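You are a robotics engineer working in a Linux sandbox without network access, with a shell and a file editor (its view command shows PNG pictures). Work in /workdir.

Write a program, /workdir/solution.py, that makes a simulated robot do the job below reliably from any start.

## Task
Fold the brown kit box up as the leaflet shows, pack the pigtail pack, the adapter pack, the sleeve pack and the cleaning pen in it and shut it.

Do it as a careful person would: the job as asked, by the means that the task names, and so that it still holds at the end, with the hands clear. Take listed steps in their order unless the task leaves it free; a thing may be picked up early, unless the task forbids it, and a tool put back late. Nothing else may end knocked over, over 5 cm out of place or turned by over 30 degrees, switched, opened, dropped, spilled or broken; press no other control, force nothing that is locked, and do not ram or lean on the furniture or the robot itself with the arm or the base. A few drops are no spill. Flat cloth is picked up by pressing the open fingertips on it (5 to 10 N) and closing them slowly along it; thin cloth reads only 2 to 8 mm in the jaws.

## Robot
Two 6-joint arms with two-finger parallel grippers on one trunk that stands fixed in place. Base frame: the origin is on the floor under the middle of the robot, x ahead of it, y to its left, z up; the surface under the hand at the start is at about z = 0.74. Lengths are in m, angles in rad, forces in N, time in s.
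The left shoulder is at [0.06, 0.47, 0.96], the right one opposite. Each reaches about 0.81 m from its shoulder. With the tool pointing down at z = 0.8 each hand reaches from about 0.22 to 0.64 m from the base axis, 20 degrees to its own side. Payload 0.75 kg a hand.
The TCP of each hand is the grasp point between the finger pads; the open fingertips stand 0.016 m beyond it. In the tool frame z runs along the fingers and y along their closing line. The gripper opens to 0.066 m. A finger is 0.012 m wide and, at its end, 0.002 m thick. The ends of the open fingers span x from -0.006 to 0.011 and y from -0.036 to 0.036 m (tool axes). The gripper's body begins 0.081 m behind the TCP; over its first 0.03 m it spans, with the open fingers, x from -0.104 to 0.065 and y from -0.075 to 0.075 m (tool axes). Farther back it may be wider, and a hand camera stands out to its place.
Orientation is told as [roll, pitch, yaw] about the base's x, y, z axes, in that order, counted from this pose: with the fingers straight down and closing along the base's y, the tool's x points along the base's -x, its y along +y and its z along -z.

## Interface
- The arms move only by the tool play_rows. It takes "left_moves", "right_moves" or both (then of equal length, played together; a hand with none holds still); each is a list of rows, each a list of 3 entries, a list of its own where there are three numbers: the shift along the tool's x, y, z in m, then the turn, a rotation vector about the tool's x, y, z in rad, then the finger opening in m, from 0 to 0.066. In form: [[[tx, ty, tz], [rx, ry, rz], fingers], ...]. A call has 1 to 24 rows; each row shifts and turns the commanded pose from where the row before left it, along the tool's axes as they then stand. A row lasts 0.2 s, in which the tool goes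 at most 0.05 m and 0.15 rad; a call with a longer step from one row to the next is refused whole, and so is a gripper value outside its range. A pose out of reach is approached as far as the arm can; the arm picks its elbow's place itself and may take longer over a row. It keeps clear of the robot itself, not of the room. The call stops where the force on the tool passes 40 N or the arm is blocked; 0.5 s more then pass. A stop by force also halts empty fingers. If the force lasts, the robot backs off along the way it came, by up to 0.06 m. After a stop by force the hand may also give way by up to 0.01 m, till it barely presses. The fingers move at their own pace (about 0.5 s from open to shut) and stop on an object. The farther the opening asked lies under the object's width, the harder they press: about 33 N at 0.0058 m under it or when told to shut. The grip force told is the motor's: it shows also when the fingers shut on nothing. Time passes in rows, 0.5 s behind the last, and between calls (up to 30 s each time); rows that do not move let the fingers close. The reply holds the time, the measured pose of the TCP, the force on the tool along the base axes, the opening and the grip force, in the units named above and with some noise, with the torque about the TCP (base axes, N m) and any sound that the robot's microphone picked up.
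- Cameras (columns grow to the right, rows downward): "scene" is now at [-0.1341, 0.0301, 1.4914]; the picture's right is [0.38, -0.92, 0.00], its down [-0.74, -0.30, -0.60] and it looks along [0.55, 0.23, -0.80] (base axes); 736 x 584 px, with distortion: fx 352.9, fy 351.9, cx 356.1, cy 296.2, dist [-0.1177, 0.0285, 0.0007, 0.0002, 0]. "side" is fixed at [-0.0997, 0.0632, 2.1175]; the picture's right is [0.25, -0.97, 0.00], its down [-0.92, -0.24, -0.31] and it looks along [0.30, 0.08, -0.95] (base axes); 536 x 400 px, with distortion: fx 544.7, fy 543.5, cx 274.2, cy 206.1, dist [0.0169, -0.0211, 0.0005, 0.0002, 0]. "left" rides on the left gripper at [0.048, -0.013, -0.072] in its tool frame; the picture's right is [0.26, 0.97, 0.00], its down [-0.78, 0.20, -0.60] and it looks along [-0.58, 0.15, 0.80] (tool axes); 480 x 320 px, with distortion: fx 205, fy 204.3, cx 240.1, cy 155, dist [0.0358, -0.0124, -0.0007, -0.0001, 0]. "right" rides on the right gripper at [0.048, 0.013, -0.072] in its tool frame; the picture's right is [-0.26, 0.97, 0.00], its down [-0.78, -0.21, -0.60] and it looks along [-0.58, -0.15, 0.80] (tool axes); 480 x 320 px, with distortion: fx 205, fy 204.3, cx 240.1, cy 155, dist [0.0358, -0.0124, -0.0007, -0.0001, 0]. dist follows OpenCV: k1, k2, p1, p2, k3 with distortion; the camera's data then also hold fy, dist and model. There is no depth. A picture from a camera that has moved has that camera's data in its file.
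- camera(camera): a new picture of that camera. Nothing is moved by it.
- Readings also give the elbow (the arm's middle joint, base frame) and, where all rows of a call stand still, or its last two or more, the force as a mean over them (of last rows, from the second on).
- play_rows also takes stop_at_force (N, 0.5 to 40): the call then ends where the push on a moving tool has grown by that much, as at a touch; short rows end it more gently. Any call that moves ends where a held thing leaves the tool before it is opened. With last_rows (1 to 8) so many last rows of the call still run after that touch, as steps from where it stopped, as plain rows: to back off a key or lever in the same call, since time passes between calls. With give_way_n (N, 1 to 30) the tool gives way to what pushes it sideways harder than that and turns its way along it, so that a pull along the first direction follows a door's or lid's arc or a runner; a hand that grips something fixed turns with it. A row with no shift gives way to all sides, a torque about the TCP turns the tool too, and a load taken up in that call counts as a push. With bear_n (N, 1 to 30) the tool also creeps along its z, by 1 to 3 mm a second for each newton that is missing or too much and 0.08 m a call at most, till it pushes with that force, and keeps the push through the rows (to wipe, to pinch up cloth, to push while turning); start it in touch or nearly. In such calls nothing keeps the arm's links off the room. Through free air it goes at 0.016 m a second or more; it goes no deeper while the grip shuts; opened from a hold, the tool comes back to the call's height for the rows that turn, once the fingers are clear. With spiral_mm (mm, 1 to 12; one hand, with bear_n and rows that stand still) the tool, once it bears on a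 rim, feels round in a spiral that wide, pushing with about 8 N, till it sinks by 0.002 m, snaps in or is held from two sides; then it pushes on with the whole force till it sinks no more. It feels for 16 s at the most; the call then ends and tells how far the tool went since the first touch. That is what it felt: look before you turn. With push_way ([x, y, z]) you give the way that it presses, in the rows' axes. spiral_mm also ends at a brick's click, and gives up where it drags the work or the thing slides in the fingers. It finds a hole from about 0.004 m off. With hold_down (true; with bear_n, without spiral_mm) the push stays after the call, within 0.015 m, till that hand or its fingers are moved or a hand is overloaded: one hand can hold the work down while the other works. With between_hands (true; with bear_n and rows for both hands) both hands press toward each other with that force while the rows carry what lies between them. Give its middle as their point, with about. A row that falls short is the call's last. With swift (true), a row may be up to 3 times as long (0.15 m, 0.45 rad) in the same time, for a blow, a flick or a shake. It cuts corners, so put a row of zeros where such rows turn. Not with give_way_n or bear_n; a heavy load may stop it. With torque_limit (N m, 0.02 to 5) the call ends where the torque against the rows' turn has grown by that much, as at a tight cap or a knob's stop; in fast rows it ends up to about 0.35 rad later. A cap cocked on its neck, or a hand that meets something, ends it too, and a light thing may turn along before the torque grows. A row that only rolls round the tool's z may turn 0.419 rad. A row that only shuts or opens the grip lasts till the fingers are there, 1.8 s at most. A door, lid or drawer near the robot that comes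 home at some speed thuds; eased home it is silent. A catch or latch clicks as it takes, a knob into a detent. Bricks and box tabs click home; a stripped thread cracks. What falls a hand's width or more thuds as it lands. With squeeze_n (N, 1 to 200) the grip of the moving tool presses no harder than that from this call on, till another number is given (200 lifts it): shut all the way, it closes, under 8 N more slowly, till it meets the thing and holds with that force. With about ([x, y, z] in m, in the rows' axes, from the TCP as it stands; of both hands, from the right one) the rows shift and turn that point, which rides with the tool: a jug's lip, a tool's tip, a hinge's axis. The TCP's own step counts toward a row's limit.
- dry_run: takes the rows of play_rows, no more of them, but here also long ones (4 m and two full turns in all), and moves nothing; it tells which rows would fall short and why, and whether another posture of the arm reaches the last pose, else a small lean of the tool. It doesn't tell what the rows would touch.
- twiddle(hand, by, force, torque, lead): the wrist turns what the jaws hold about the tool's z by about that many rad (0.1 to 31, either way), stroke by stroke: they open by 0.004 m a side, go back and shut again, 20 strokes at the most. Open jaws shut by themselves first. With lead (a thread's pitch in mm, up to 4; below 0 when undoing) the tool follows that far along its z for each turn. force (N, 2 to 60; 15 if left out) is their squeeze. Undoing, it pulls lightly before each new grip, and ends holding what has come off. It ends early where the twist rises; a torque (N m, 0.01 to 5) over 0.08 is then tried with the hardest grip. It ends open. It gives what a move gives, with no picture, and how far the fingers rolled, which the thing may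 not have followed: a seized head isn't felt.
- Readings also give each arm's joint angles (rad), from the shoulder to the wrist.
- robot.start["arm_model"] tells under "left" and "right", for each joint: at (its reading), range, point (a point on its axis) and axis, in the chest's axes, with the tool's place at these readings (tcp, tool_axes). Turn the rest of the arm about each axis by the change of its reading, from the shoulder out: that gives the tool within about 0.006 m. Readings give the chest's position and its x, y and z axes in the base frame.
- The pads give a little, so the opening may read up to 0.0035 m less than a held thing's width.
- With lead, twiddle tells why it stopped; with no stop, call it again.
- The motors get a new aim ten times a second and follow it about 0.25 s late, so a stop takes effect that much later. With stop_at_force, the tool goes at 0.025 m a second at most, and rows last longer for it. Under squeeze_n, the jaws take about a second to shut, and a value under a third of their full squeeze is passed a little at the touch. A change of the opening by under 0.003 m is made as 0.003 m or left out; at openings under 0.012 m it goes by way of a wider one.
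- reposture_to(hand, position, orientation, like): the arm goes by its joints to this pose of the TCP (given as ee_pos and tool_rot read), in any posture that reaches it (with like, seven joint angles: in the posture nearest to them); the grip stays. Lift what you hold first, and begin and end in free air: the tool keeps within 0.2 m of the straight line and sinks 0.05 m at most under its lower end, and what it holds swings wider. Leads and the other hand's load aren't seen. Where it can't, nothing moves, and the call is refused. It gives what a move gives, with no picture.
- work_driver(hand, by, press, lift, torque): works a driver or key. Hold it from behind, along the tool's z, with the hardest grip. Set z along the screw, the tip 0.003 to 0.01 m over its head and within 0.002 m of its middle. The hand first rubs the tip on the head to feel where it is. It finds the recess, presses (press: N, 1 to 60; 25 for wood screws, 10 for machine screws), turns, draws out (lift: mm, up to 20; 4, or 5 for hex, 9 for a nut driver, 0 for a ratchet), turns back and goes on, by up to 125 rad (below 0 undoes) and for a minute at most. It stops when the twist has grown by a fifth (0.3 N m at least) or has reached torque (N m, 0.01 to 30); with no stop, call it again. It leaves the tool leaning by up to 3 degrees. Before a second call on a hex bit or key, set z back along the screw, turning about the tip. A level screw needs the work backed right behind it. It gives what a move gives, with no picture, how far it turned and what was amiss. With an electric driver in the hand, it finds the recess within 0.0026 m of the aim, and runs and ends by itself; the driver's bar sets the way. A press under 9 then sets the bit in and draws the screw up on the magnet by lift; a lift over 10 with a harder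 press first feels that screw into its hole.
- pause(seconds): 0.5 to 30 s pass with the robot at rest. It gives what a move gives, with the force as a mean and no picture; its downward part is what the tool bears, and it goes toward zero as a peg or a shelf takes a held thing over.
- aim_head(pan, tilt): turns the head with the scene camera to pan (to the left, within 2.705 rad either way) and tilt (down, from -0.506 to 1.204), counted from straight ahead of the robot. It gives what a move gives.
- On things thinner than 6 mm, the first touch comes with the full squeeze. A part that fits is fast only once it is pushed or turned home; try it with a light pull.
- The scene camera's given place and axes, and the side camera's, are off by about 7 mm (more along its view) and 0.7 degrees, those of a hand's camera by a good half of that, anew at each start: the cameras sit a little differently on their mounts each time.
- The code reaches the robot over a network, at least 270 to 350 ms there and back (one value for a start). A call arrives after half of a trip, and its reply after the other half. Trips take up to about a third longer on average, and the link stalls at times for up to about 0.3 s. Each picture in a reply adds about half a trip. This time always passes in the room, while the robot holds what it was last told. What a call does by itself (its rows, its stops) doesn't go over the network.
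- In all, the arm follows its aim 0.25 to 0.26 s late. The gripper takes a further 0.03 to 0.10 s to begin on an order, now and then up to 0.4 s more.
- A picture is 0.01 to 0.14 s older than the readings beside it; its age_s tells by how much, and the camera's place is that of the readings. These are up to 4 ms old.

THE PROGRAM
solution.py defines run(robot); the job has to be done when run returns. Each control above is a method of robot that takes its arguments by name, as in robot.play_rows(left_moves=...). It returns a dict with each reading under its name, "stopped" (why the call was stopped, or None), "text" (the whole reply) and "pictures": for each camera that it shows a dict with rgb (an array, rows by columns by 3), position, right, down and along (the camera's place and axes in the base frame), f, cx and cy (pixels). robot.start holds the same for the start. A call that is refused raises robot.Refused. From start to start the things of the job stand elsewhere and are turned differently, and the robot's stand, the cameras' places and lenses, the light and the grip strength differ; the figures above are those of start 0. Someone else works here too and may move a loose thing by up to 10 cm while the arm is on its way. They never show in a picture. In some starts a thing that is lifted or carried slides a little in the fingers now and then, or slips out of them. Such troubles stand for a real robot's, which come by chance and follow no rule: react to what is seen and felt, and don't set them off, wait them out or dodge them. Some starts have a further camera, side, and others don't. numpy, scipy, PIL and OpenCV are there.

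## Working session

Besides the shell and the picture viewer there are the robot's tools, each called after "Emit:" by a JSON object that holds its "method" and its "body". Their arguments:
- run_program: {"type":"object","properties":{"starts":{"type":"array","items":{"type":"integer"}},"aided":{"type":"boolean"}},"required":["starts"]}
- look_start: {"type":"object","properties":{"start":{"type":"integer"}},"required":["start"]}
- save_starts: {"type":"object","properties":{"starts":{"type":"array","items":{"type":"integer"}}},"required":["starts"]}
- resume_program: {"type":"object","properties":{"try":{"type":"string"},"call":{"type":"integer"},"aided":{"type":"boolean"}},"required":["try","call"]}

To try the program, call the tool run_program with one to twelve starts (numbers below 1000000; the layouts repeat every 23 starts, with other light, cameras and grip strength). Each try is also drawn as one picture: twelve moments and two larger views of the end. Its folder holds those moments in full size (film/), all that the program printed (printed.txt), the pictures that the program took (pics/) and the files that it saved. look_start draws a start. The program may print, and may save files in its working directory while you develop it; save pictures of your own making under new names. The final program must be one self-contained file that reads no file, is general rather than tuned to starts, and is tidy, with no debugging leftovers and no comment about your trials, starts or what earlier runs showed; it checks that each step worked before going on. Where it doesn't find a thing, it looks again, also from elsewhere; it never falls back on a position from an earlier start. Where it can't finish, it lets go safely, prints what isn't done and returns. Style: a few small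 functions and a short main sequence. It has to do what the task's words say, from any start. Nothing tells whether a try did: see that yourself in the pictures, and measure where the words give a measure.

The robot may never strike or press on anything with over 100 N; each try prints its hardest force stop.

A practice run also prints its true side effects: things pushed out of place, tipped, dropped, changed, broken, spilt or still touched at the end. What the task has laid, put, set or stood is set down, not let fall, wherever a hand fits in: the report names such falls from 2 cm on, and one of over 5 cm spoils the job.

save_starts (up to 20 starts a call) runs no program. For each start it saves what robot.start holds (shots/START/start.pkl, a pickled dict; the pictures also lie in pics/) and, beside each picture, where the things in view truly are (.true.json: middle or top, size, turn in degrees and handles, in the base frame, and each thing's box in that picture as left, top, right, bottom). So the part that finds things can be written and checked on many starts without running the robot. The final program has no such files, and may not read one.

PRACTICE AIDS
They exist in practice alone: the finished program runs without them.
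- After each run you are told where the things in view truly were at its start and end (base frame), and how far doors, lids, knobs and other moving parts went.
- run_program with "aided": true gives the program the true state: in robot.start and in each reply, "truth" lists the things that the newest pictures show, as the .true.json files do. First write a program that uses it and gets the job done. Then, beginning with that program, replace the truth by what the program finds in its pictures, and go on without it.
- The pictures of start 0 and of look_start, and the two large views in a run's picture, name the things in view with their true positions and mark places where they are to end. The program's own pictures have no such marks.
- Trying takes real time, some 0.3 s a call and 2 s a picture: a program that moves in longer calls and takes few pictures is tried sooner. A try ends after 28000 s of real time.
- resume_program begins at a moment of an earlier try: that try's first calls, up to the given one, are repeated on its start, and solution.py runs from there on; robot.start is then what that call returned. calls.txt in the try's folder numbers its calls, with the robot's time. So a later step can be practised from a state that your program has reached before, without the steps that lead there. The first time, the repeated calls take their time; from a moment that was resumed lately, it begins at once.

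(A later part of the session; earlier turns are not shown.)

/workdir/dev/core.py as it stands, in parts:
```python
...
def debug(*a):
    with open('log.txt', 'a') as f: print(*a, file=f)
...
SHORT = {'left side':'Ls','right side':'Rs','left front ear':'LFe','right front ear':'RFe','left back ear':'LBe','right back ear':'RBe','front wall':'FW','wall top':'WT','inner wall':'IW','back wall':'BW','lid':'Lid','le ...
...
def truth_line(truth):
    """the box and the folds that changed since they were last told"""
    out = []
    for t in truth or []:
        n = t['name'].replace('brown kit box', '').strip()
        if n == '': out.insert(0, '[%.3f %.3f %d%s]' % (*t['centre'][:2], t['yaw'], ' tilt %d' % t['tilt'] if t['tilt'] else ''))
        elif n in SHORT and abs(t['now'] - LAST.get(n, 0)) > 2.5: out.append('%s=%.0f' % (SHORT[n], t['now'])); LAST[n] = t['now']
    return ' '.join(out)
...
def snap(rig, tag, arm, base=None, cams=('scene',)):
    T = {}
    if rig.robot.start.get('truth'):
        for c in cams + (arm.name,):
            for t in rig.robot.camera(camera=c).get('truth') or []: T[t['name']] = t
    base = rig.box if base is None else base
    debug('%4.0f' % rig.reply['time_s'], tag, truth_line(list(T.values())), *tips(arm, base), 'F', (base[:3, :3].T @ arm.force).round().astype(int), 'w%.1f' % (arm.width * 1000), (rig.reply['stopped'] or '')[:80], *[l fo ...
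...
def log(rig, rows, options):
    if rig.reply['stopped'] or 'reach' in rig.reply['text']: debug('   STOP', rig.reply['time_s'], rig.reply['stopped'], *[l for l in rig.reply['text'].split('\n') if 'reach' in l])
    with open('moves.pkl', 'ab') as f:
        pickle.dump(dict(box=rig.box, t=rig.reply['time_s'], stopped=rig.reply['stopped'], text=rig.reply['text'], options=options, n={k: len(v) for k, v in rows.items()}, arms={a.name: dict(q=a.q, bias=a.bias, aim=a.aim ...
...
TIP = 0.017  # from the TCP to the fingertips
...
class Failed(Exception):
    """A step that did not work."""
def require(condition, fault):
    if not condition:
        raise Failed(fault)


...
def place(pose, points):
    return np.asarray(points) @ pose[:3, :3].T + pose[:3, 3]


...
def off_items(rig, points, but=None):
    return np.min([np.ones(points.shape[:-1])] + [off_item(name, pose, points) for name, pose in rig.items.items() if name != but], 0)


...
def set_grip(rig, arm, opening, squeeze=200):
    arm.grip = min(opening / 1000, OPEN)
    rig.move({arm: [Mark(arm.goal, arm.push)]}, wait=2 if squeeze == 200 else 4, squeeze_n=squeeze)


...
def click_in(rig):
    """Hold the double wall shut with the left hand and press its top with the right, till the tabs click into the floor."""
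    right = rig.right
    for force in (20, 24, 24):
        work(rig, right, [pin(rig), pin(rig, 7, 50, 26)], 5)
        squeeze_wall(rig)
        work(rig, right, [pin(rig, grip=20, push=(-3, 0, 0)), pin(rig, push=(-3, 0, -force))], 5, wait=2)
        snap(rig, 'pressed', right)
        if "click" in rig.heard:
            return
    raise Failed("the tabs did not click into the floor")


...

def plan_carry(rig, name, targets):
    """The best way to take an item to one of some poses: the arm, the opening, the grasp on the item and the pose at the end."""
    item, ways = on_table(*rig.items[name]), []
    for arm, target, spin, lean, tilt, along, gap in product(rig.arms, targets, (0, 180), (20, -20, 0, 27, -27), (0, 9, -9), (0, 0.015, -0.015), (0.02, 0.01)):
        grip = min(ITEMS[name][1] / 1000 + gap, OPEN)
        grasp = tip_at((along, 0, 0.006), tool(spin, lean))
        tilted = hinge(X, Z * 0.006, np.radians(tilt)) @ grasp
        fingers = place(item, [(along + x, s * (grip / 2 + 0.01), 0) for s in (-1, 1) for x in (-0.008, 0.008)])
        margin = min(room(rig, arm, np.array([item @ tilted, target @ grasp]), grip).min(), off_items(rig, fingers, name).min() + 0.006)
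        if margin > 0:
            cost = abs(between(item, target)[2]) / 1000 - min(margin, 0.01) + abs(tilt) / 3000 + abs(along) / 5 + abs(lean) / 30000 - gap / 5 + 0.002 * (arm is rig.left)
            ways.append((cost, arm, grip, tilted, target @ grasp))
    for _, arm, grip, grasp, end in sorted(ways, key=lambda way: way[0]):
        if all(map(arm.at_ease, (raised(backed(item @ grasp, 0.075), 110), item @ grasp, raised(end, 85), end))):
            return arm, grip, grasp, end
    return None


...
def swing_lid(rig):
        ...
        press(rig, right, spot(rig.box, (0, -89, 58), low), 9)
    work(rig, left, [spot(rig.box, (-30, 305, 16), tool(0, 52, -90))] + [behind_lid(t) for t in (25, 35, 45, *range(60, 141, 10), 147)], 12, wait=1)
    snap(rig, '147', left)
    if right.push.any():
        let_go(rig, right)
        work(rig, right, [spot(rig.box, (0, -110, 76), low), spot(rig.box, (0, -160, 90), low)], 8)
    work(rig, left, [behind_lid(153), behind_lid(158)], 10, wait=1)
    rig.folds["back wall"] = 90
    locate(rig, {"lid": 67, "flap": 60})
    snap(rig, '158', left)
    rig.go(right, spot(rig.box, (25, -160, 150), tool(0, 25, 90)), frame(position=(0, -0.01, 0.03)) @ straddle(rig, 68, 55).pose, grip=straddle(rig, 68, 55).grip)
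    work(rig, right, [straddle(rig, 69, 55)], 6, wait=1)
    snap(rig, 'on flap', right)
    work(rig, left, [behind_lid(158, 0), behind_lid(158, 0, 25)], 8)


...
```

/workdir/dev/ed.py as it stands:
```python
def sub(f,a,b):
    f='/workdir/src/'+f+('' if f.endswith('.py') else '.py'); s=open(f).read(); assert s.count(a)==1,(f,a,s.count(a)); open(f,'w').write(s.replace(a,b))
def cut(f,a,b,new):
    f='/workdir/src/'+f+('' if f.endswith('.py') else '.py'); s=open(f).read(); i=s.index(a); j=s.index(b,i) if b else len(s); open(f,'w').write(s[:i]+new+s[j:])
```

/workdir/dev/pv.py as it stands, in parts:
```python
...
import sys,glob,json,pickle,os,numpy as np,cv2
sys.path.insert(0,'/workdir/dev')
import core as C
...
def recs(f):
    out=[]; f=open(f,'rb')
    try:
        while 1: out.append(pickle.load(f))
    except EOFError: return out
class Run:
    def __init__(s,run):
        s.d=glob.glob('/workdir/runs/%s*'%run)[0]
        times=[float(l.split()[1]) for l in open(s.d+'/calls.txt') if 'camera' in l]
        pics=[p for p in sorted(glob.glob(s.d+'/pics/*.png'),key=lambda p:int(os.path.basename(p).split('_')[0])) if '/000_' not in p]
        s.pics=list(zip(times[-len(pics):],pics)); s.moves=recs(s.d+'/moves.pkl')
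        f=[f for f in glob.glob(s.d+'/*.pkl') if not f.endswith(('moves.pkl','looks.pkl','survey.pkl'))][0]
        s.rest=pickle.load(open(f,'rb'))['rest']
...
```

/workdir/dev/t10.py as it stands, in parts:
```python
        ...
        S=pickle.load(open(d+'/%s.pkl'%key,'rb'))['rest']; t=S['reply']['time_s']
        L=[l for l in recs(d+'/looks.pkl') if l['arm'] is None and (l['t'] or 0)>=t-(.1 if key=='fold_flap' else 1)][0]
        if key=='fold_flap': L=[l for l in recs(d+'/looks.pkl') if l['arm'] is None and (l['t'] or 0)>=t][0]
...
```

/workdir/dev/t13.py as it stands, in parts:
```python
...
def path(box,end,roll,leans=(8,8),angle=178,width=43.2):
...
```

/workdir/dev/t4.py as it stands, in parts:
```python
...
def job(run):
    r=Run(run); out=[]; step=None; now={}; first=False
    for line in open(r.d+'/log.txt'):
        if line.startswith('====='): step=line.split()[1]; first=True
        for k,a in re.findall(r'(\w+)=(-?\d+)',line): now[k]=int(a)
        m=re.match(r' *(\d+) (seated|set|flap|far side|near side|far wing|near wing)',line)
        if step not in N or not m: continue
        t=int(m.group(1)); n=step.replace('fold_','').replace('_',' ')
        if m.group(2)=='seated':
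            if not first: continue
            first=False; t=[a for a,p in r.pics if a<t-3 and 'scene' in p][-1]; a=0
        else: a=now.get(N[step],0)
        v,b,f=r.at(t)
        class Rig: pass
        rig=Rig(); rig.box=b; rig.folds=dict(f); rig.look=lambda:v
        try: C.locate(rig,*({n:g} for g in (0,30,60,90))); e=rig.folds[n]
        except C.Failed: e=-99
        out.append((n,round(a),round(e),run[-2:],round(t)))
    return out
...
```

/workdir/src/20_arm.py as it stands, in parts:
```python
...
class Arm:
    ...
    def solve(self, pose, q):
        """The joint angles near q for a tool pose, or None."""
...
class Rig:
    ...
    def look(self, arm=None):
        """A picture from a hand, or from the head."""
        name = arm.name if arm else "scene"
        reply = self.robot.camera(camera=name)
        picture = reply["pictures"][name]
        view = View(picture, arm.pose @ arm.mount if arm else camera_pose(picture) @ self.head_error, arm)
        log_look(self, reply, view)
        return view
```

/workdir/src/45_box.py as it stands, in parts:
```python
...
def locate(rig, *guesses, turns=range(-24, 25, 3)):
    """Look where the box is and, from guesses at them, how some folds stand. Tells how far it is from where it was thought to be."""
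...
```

```bash
cd /workdir; cat > dev/t15.py <<'E'
"""history of some folds per run: t15.py PREFIX name... (changes over 1.5 deg)"""
import sys; sys.path.insert(0,'/workdir/dev')
from pv import *
for d in sorted(glob.glob('/workdir/runs/%s*'%sys.argv[1])):
    steps=[(float(l.split()[-1]),l.split()[1]) for l in open(d+'/log.txt') if l.startswith('saved') and 'None' not in l]
    last={}; out=[]; cur=None
    for r in recs(d+'/looks.pkl'):
        st=[n for t,n in steps if t<(r['t'] or 0)][-1:]
        for t in r['truth'] or []:
            n=C.SHORT.get(t['name'].replace('brown kit box','').strip())
            if n in sys.argv[2:] and abs(t['now']-last.get(n,0))>1.5:
                if st!=cur: cur=st; out.append('|'+st[0][:8])
                last[n]=t['now']; out.append('%s=%.0f'%(n,t['now']))
    print(d.split('/')[-1],*out)
E
python3 dev/t15.py 11[345] LBe RBe BW | cut -c1-260; grep -h pinched runs/11[345]*/log.txt | cut -c1-120
```

```text
113_start107 |fold_ear LBe=92 RBe=92
113_start111 |fold_ear LBe=91 RBe=92
113_start112
113_start93 |fold_ear LBe=92 RBe=95
113_start97 |fold_ear LBe=94 RBe=93
113_start99 |fold_ear LBe=94 RBe=94
114_start115 |fold_ear LBe=93 RBe=93 |lock_fro RBe=75 BW=-4 BW=-0 BW=-2
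114_start121 |fold_ear LBe=94 RBe=93
114_start131 |fold_ear LBe=91 RBe=94
114_start133 |fold_ear LBe=93 RBe=93 |pack LBe=91
114_start135 |fold_ear LBe=93 RBe=92
114_start136 |fold_ear LBe=94 RBe=94
115_start117 |fold_ear LBe=92 RBe=93
115_start118 |fold_ear LBe=92 RBe=95
115_start123 |fold_ear LBe=93 RBe=95 |pack LBe=78 |shut LBe=124 BW=3 LBe=93
115_start124 |fold_ear LBe=94 RBe=94
115_start125 |fold_ear LBe=92 RBe=94 |pack LBe=41 |far_wing LBe=43 |near_win LBe=41
115_start128 |fold_ear LBe=91 RBe=92 |lock_fro LBe=90
1084 pinched [0.371 -0.108 -2] Lw=100 [-86 243  20] F [ 1 -1  4] w2.5 
1075 pinched [0.376 -0.104 0] [-96 244  22] [-74 244  19] F [ 1 -1  1] w22.0 
1420 pinched [0.369 -0.105 0] Lw=101 [-96 245  22] [-77 245  18] F [0 0 2] w19.2 
 988 pinched [0.370 -0.105 -2] [-94 245  23] [-75 245  19] F [ 1 -2  2] w18.9 
1080 pinched [0.373 -0.103 3] [-93 248  20] [-77 248  17] F [-2  2  2] w16.6 
1171 pinched [0.375 -0.112 -1] Lw=101 [-95 245  22] [-76 245  19] F [-1  0  2] w18.9 
1116 pinched [0.378 -0.104 -4] Lw=102 [-93 247  22] [-73 247  19] F [0 1 2] w19.6 
1178 pinched [0.374 -0.106 0] Lw=102 [-92 242  22] [-75 242  20] F [-2  1  2] w16.8 
1056 pinched [0.377 -0.110 -4] Lw=102 [-92 244  23] [-73 244  20] F [-2  1  2] w18.9 
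1093 pinched [0.372 -0.114 -1] Lw=101 [-93 248  20] [-77 248  17] F [-1  1  1] w15.9 
1028 pinched [0.381 -0.103 -1] Lw=101 [-93 246  23] [-76 246  20] F [-2  2  2] w17.0 
1176 pinched [0.370 -0.107 0] [-83 245  20] F [ 1 -1  1] w2.3 
1012 pinched [0.369 -0.116 0] Lw=103 [-93 246  22] [-75 246  19] F [ 3 -1  2] w18.7 
1081 pinched [0.367 -0.107 1] [-97 245  22] [-77 245  19] F [-1  2  3] w20.3 
1055 pinched [0.374 -0.111 0] [-89 244  22] [-79 244  20] F [0 0 2] w10.1 
```

```bash
cd /workdir; for r in 123 125; do awk '/===== *pack/{f=1} /===== *fold_flap/{f=0} f' runs/115_start$r/log.txt | grep -v "^station\|^located\|pressed"| cut -c1-250; done
```

```text
===== pack
saved pack at time 566.8
   cle [(0.59, array([ 0.431, -0.157, -0.853]))]
   ada [(0.31, array([ 0.337, -0.065,  1.301]))]
   pig [(0.53, array([ 0.256, -0.226, -0.165])), (0.01, array([ 0.524, -0.267,  0.922]))]
   sle [(0.3, array([ 0.519, -0.262,  0.922])), (0.05, array([ 0.246, -0.04 ,  0.912]))]
   cle []
   ada [(0.54, array([ 0.333, -0.072,  1.232]))]
   pig [(0.64, array([ 0.252, -0.225, -0.165])), (0.25, array([ 0.269, -0.384,  1.551]))]
   sle []
   cle [(0.79, array([ 0.439, -0.16 , -0.882]))]
   ada [(0.38, array([ 0.335, -0.073,  1.272]))]
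   pig [(0.72, array([ 0.254, -0.223, -0.165])), (0.29, array([ 0.224, -0.379, -1.631]))]
   sle []
   cle []
   ada [(0.53, array([ 0.334, -0.068,  1.252]))]
   pig [(0.86, array([ 0.251, -0.225, -0.185]))]
   sle []
   cle [(0.82, array([ 0.438, -0.163, -0.853]))]
   ada [(0.47, array([ 0.333, -0.075,  1.321]))]
   pig [(0.28, array([ 0.367, -0.384, -1.591]))]
   sle []
   cle [(0.57, array([ 0.449, -0.177, -0.793]))]
   ada [(0.19, array([ 0.322, -0.076, -1.092]))]
   pig [(0.57, array([ 0.255, -0.226, -0.165])), (0.33, array([ 0.321, -0.381, -1.571]))]
   sle [(0.71, array([ 0.519, -0.264,  0.902])), (0.14, array([ 0.502, -0.306,  1.421]))]
items {'cle': array([ 0.431, -0.157, -0.853]), 'ada': array([ 0.337, -0.065,  1.301]), 'pig': array([ 0.256, -0.226, -0.165]), 'sle': array([ 0.519, -0.264,  0.902])}
   cle [(0.44, array([ 0.439, -0.16 , -0.853]))]
   ada [(0.48, array([ 0.333, -0.073,  1.232]))]
   pig []
   sle [(0.03, array([ 0.496,  0.078, -0.733])), (0.01, array([ 0.408, -0.163,  0.624]))]
 638 at item [0.342 0.055 -1] [ -3 -29   4] [-3 33  4] F [-6  1  4] w62.0 
 642 gripped [0.342 0.055 -1] [  0 -18   5] [ 0 23  5] F [-7  3  1] w41.0 
 650 put [0.342 0.055 -1] LBe=78 [-21  50  11] [-62  50  11] F [-4 -9  7] w41.0 
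   cle [(0.77, array([ 0.445, -0.169, -0.902])), (0.46, array([ 0.432, -0.154, -0.882]))]
   pig [(0.46, array([ 0.272, -0.232, -0.045])), (0.26, array([ 0.413, -0.388, -1.611]))]
   sle [(0.5, array([ 0.518, -0.264,  0.922])), (0.24, array([ 0.503, -0.286,  0.972]))]
   cle [(0.65, array([ 0.448, -0.173, -0.953]))]
   pig [(0.39, array([ 0.274, -0.233, -0.015])), (0.28, array([ 0.429, -0.372, -1.491]))]
   sle [(0.52, array([ 0.518, -0.264,  0.922])), (0.17, array([ 0.589, -0.148, -0.294]))]
 672 at item [0.342 0.055 -1] [ -2 -21   5] [-2 17  5] F [0 0 3] w37.8 
 675 gripped [0.342 0.055 -1] [ -3 -11   4] [-3  6  4] F [ 0 -4  4] w17.2 
 684 put [0.342 0.055 -1] [-1 28  8] [16 29  8] F [-2 -2  4] w17.2 
   pig [(0.57, array([ 0.257, -0.226, -0.165])), (0.32, array([ 0.265, -0.366, -1.531]))]
   sle [(0.06, array([ 0.503, -0.189, -1.481])), (0.01, array([ 0.376, -0.172, -0.154]))]
 698 at item [0.342 0.055 -1] [ -1 -31   7] [-1 35  7] F [2 1 3] w65.9 
 702 gripped [0.342 0.055 -1] [ -2 -21   5] [-2 25  6] F [-2 -1  3] w46.8 
 710 put [0.342 0.055 -1] [-61 -30   9] [-14 -30   9] F [1 0 5] w46.8 
   sle [(0.6, array([ 0.521, -0.264,  0.922])), (0.11, array([ 0.66 , -0.14 , -0.553]))]
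 728 at item [0.342 0.055 -1] [  0 -22   3] [-1 31  4] F [-6  4  3] w52.6 
 732 gripped [0.342 0.055 -1] [1 4 3] F [-5  3  2] w0.0 
   sle [(0.39, array([ 0.461, -0.215,  1.062])), (0.02, array([ 0.244, -0.034, -1.631]))]
items {'sle': array([ 0.461, -0.215,  1.062])}
   sle [(0.63, array([ 0.462, -0.217,  1.062]))]
 751 at item [0.342 0.055 -1] [  2 -24   4] [ 2 30  5] F [-5  3  4] w53.8 
 754 gripped [0.342 0.055 -1] [  5 -14   5] [ 5 18  5] F [-4  3  3] w32.8 
 763 put [0.342 0.055 -1] [ 51 -30   9] [ 19 -30   9] F [1 2 3] w32.8 
[('pig', [-42.0, -38.0, 13.0], 89.0, 0), ('ada', [-43.0, 54.0, 14.0], -91.0, 0), ('sle', [31.0, -43.0, 12.0], -91.0, 0), ('cle', [5.0, 21.0, 12.0], -91.0, 0)]
   cle []
   ada []
   pig []
   sle [(0.03, array([ 0.246, -0.031,  1.281]))]
===== pack
saved pack at time 607.8
   cle [(0.66, array([ 0.422, -0.145,  1.631])), (0.0, array([ 0.359, -0.159,  1.092]))]
   ada [(0.66, array([ 0.573, -0.023, -0.613]))]
   pig [(0.7, array([ 0.547, -0.121, -0.544])), (0.2, array([ 0.482, -0.086, -0.573]))]
   sle [(0.64, array([ 0.351, -0.161,  1.132])), (0.16, array([ 0.343, -0.223,  0.025]))]
items {'cle': array([ 0.422, -0.145,  1.631]), 'ada': array([ 0.573, -0.023, -0.613]), 'pig': array([ 0.547, -0.121, -0.544]), 'sle': array([ 0.351, -0.161,  1.132])}
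 662 drawn [0.347 0.061 2] [ 170 -103   26] F [9 7 4] w0.0 
   cle [(0.66, array([ 0.422, -0.144, -1.511])), (0.0, array([ 0.356, -0.165,  1.112]))]
   ada [(0.63, array([ 0.523, -0.031, -0.633])), (0.0, array([ 0.532, -0.111, -0.524]))]
   pig [(0.68, array([ 0.547, -0.121, -0.564])), (0.08, array([ 0.344, -0.161,  1.132]))]
   sle [(0.64, array([ 0.351, -0.161,  1.132])), (0.15, array([ 0.322, -0.224, -0.025]))]
items {'cle': array([ 0.422, -0.144, -1.511]), 'ada': array([ 0.523, -0.031, -0.633]), 'pig': array([ 0.547, -0.121, -0.564]), 'sle': array([ 0.351, -0.161,  1.132])}
   cle [(0.44, array([ 0.428, -0.135,  1.571]))]
   ada [(0.77, array([ 0.523, -0.035, -0.664]))]
   pig [(0.39, array([ 0.546, -0.126, -0.384]))]
   sle [(0.03, array([ 0.534, -0.059, -1.691]))]
 682 at item [0.347 0.061 2] [-14 -31   7] [-14  31   7] F [-14   3   4] w61.7 
 686 gripped [0.347 0.061 2] [-12 -21   6] [-13  20   6] F [-6  1  3] w40.9 
 694 put [0.347 0.061 2] LBe=15 Ls=91 [-55  68   9] [-14  68   9] F [-3  4  6] w40.9 
   cle [(0.32, array([ 0.433, -0.149,  1.241]))]
   pig [(0.81, array([ 0.545, -0.123, -0.584])), (0.25, array([ 0.543, -0.077,  1.461]))]
   sle [(0.11, array([ 0.63 , -0.021, -0.942])), (0.05, array([ 0.417, -0.17 ,  1.332]))]
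 712 at item [0.345 0.062 3] [  0 -33   5] [ 1 33  6] F [-3 -8  3] w65.9 
 716 gripped [0.345 0.062 3] [  1 -23   4] [ 1 24  4] F [-2 -9  2] w47.0 
 726 put [0.345 0.062 3] [-16 -21   8] [-63 -21   8] F [0 1 2] w47.0 
   cle [(0.64, array([ 0.424, -0.148,  1.491]))]
   sle [(0.46, array([ 0.352, -0.165,  1.092])), (0.23, array([ 0.451, -0.15 , -0.185]))]
 744 at item [0.343 0.061 2] [ -4 -18   7] [-4 20  7] F [ 3 -4  3] w38.0 
 748 gripped [0.343 0.061 2] [-5 -8  7] [-5 10  7] F [ 3 -2  3] w17.3 
 756 put [0.343 0.061 2] [ 0 29 11] [17 29 11] F [-3 -6  7] w17.3 
   sle [(0.76, array([ 0.349, -0.16 ,  1.112])), (0.03, array([ 0.69 , -0.236,  1.002]))]
 772 at item [0.343 0.061 2] [  4 -27   6] [ 3 27  6] F [-4  2  3] w54.4 
 777 gripped [0.343 0.061 2] [5 0 6] F [-4  1  1] w0.0 
   sle [(0.67, array([ 0.35 , -0.086,  1.092])), (0.0, array([ 0.403, -0.336,  0.942]))]
items {'sle': array([ 0.35 , -0.086,  1.092])}
   sle [(0.55, array([ 0.347, -0.087,  1.092]))]
 795 at item [0.343 0.061 2] [  4 -25   5] [ 3 29  5] F [-5  1  3] w53.6 
 799 gripped [0.343 0.061 2] [  6 -15   6] [ 6 18  6] F [-3  0  2] w32.9 
 806 put [0.343 0.061 2] [ 55 -29   8] [ 22 -29   8] F [-1 -1  4] w32.9 
[('pig', [-37.0, -24.0, 13.0], 93.0, 0), ('ada', [-33.0, 59.0, 14.0], -88.0, 0), ('sle', [40.0, -35.0, 12.0], -88.0, 0), ('cle', [12.0, 14.0, 12.0], -88.0, 0)]
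   cle []
   ada []
   pig []
   sle [(0.0, array([ 0.409, -0.309, -0.713])), (0.0, array([ 0.416,  0.162, -0.973]))]
```

```bash
cd /workdir; ls runs/115_start128 | head -30; grep -c . runs/115_start128/calls.txt; grep -i "click\|heard" runs/115_start128/calls.txt | head; sed -n '330,336p' runs/115_start128/calls.txt | cut -c1-200; python3 dev/t15.py 115_start128 WT IW FW | cut -c1-900; grep -h "heard: click" runs/11[0-5]*/log.txt | cut -c1-140
```

```text
calls.txt
clear_table.pkl
crease.pkl
far_side.pkl
film
film.png
fold_ears.pkl
lock_front.pkl
log.txt
looks.pkl
moves.pkl
near_side.pkl
pics
place.pkl
printed.txt
solution.py
survey.pkl
607
330 578.2 s camera
331 580.8 s play_rows
332 582.0 s play_rows
333 585.5 s play_rows
334 587.1 s play_rows
335 588.7 s play_rows
336 590.3 s play_rows
115_start128 |crease IW=24 WT=43 IW=26 |lock_fro IW=23 WT=38 FW=18 IW=99 WT=80 FW=90 IW=92 WT=87 IW=88 WT=91
 498 pressed [0.359 0.189 -4] WT=82 IW=98 [-24 -89  42] [-24 -79  56] F [ 0  1 26] w16.8  heard: click, click
 568 eased gf 7.8 [0.357 0.198 -3] WT=80 IW=100 FW=90 [ 36 -99  27] [ 36 -82  19] F [-2  1  2] w19.1  heard: click, click
 508 eased gf 6.2 [0.352 0.206 -5] WT=81 IW=99 [ 42 -98  31] [ 42 -83  25] F [-6  4  2] w17.0  heard: click, click
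 522 pressed [0.351 0.214 -4] WT=82 IW=99 [-26 -89  40] [-26 -80  54] F [-1  2 22] w16.8  heard: click, click
 656 pressed [0.354 0.197 -4] WT=80 IW=101 [-27 -89  42] [-27 -80  57] F [-1  1 24] w17.4  heard: click, click
 510 pressed [0.358 0.183 -4] WT=90 IW=91 [-24 -90  41] [-25 -81  55] F [-1  2 28] w16.9  heard: click, click
 510 eased gf 4.9 [0.364 0.187 -2] WT=80 IW=101 [ 39 -99  23] [ 40 -82  17] F [-3  3  6] w18.7  heard: click, click
 650 pressed [0.354 0.189 -2] WT=81 IW=99 [-28 -87  42] [-28 -79  56] F [ 2  5 20] w16.3  heard: click, click
 829 pressed [0.349 0.211 -5] WT=86 IW=95 [-25 -89  42] [-25 -80  56] F [-1  5 23] w16.5  heard: click, click
 647 pressed [0.347 0.205 -2] WT=84 IW=97 [-27 -89  42] [-27 -80  56] F [-3 -4 32] w16.4  heard: click, click
 705 pressed [0.351 0.246 -9] WT=88 IW=93 [-28 -91  38] [-28 -82  53] F [ 0  3 26] w17.4  heard: click, click
 596 eased gf 10.3 [0.359 0.202 -3] WT=81 IW=99 FW=90 [ 34 -99  22] [ 35 -82  16] F [ 3 -2 -1] w18.6  heard: click, click
 612 eased gf 6.8 [0.353 0.188 -2] WT=80 IW=100 [  35 -100   18] [ 35 -81  10] F [-3  1  4] w21.2  heard: click, click
 592 pressed [0.353 0.189 -2] WT=81 IW=99 [-28 -87  41] [-28 -78  55] F [ 0  6 22] w16.5  heard: click, click
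 532 pressed [0.365 0.196 -2] WT=80 IW=100 [-29 -87  41] [-29 -77  55] F [ 2  7 21] w16.8  heard: click, click
 517 pressed [0.353 0.185 -4] WT=84 IW=96 [-27 -89  42] [-27 -81  56] F [ 1  4 22] w16.2  heard: click, click
 588 pressed [0.362 0.191 -4] WT=80 IW=101 [-18 -93  40] [-18 -84  54] F [-1 -2 25] w16.1  heard: click, click
 576 pressed [0.360 0.195 -4] WT=80 IW=100 [-30 -87  41] [-30 -77  56] F [ 1  9 25] w18.1  heard: click, click
 631 eased gf 9.3 [0.364 0.200 -3] WT=80 IW=100 FW=90 [ 38 -99  22] [ 39 -82  15] F [-5  4  2] w19.1  heard: click, click
 574 pressed [0.356 0.192 -3] WT=83 IW=97 [-23 -89  40] [-23 -80  53] F [ 2  6 21] w16.6  heard: click, click
 708 pressed [0.361 0.191 -7] [-20 -93  40] [-20 -84  55] F [-3 -2 28] w18.0  heard: click, click
 582 pressed [0.362 0.184 -5] WT=82 IW=99 [-28 -90  42] [-28 -80  55] F [-1  0 25] w16.5  heard: click, click
 577 pressed [0.355 0.183 -4] WT=80 IW=100 [-27 -90  41] [-27 -81  55] F [-1  3 23] w16.2  heard: click, click
 571 pressed [0.358 0.194 -3] WT=82 IW=99 [-24 -89  40] [-24 -80  54] F [ 4  7 22] w16.7  heard: click, click
 625 pressed [0.354 0.183 -5] WT=80 IW=101 [-25 -90  41] [-25 -80  56] F [ 0  2 26] w17.6  heard: click, click
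 548 pressed [0.362 0.179 -5] WT=80 IW=100 [-28 -89  42] [-29 -79  57] F [-1 -1 26] w17.5  heard: click, click
 571 pressed [0.360 0.185 -1] WT=81 IW=99 [-27 -86  40] [-27 -76  55] F [ 1  6 22] w18.0  heard: click, click
 589 pressed [0.359 0.186 -4] WT=80 IW=100 Rs=89 [-29 -89  40] [-29 -79  55] F [ 0  3 28] w18.2  heard: click, click
```

```bash
cd /workdir/dev; python3 - <<'E'
from ed import *
sub('70_pack','''def plan_carry(rig, name, targets):''','''def off_walls(rig, pose):
    """How far the edges of fingers that reach into the tray are from its front wall and its back ears."""
    tip, *edges = place(np.linalg.solve(rig.box, pose), [(0, 0, TIP), (-0.023, 0, -0.033), (0.023, 0, -0.033)])
    return 0.078 - max(abs(y) for _, y, _ in edges) if np.abs(tip).max() < 0.09 else 1


def plan_carry(rig, name, targets):''')
sub('70_pack',"off_items(rig, fingers, name).min() + 0.006)","off_items(rig, fingers, name).min() + 0.006,\n                     off_walls(rig, target @ grasp))")
sub('20_arm','''        picture = reply["pictures"][name]
''','''        picture, self.heard = reply["pictures"][name], self.heard + reply["text"]
''')
sub('05_debug',"            for t in rig.robot.camera(camera=c).get('truth') or []: T[t['name']] = t","            r = rig.robot.camera(camera=c); rig.heard += r['text']\n            if 'heard' in r['text']: debug('   camera', r['text'][-60:])\n            for t in r.get('truth') or []: T[t['name']] = t")
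sub('65_front','''        if "click" in rig.heard:
            return
    raise Failed("the tabs did not click into the floor")
''','''        if "click" in rig.heard:
            break
''')
sub('59_moves',"wait=2 if squeeze == 200 else 4","wait=2 if squeeze == 200 else 8")
sub('75_close','''    locate(rig, {"lid": 67, "flap": 60})
''','''    require(locate(rig, {"lid": 67, "flap": 60}) < 0.02, "the lid has not come over the tray")
''')
E
cd ..; cat src/45_box.py | sed -n '/^def locate/,$p'; for f in runs/11[345]*/log.txt; do grep -B3 " 158 " $f | grep located | head -1; done;  ./mk.py; (python3 dev/fake.py 0 1 2 3 5 6 7 8 9 10 11 > /tmp/fa.txt 2>&1 &  python3 dev/fake.py 12 13 14 15 16 17 18 19 20 21 22 > /tmp/fb.txt 2>&1; wait); cat /tmp/fa.txt /tmp/fb.txt | grep -v "WRIST"
```

```text
def locate(rig, *guesses, turns=range(-24, 25, 3)):
    """Look where the box is and, from guesses at them, how some folds stand. Tells how far it is from where it was thought to be."""
    view, before, fits = rig.look(), rig.box, []
    for guess in guesses or [{}]:
        folds = {**rig.folds, **guess}
        fits += [fit_box([view], start, folds, list(guess)) for start in (before, search_box(view, before, folds, turns))]
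    brown = card_map(view)
    box, folds, count = max(fits, key=lambda fit: fit[2] + (brown * draw_box(view, *fit[:2])).sum() / 2)
    debug("located", box[:2, 3].round(3), np.degrees(yaw_of(box)).round(1), {n: round(folds[n]) for g in guesses for n in g}, [(fit[2], int((brown * draw_box(view, *fit[:2])).sum() / 2)) for fit in fits[::2]], truth_box(rig))
    require(count >= 40, "the box is not in sight")
    rig.box, rig.folds = box, folds
    return np.linalg.norm(box[:3, 3] - before[:3, 3])
located [ 0.383 -0.103] -0.9 {'lid': 72, 'flap': 59} [(150, 1254)] [0.371 -0.109 -2] Lid=69
located [ 0.382 -0.103] 0.2 {'lid': 69, 'flap': 62} [(170, 1105)] [0.376 -0.104 0] Lid=67
located [ 0.374 -0.104] 0.9 {'lid': 72, 'flap': 57} [(197, 864)] [0.370 -0.105 0] Lid=70
located [ 0.38  -0.106] -1.6 {'lid': 69, 'flap': 62} [(235, 955)] [0.372 -0.104 -2] Lid=67
located [ 0.386 -0.103] 4.1 {'lid': 70, 'flap': 62} [(165, 1000)] [0.374 -0.103 3] Lid=68
located [ 0.384 -0.108] 0.9 {'lid': 74, 'flap': 57} [(135, 800)] [0.375 -0.112 -1] Lid=70
located [ 0.384 -0.104] -2.9 {'lid': 72, 'flap': 59} [(185, 1047)] [0.379 -0.105 -4] Lid=69
located [ 0.382 -0.109] 2.6 {'lid': 72, 'flap': 60} [(145, 995)] [0.374 -0.107 2] Lid=68
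located [ 0.384 -0.105] -2.4 {'lid': 70, 'flap': 49} [(180, 944)] [0.377 -0.110 -4] Lid=68
located [ 0.381 -0.11 ] 0.4 {'lid': 72, 'flap': 60} [(161, 985)] [0.373 -0.113 -1] Lid=70
located [ 0.39  -0.103] -1.3 {'lid': 72, 'flap': 56} [(166, 966)] [0.382 -0.104 -1] Lid=68
located [ 0.383 -0.108] 1.4 {'lid': 69, 'flap': 62} [(139, 1283)] [0.371 -0.107 0] Lid=66
located [ 0.382 -0.081] 20.5 {'lid': 67, 'flap': 76} [(43, 475)] [0.372 -0.116 -1] Fl=88 Lw=131 Lid=121
located [0.349 0.196] 3.9 {} [(207, 3192)] [0.335 0.197 3]
located [0.348 0.192] 0.2 {} [(240, 6012)] [0.348 0.192 0]
layout 0 about 785 s pigR sleR adaR cleR sleR adaR pigR (13 s)
layout 1 about 715 s adaR cleR sleR pigR (7 s)
layout 2 about 718 s cleR sleR adaR pigR (7 s)
layout 3 about 717 s cleR sleR adaR pigR (7 s)
layout 5 about 718 s cleR pigR adaR sleR (7 s)
layout 6 about 779 s adaR sleR draw-pig pigR cleR sleR adaR (12 s)
layout 7 about 732 s cleR sleR pigR cleR adaR (9 s)
layout 8 about 720 s adaR cleR pigR sleR (6 s)
layout 9 about 736 s adaR draw-cle cleR pigR sleR (6 s)
layout 10 about 776 s cleR draw-ada draw-ada adaR pigR cleR sleR (8 s)
layout 11 about 710 s adaR cleR pigR sleR (6 s)
layout 12 about 716 s pigR adaR cleR sleR (7 s)
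layout 13 about 793 s draw-pig draw-pig pigR cleR cleR pigR sleR adaR (13 s)
layout 14 about 716 s pigR sleR adaR cleR (7 s)
layout 15 about 758 s cleR draw-pig pigR sleR cleR adaR (10 s)
layout 16 about 740 s draw-cle cleR pigR adaR sleR (8 s)
layout 17 about 773 s adaR cleR cleR adaR sleR pigR (11 s)
layout 18 about 765 s adaR sleR sleR pigR adaR cleR (10 s)
layout 19 about 720 s adaR cleR pigR sleR (6 s)
layout 20 about 773 s adaR cleR sleR adaR cleR pigR (10 s)
layout 21 about 751 s pigR adaR cleR sleR (6 s)
layout 22 about 779 s draw-pig pigR adaR sleR adaR pigR cleR (10 s)
```

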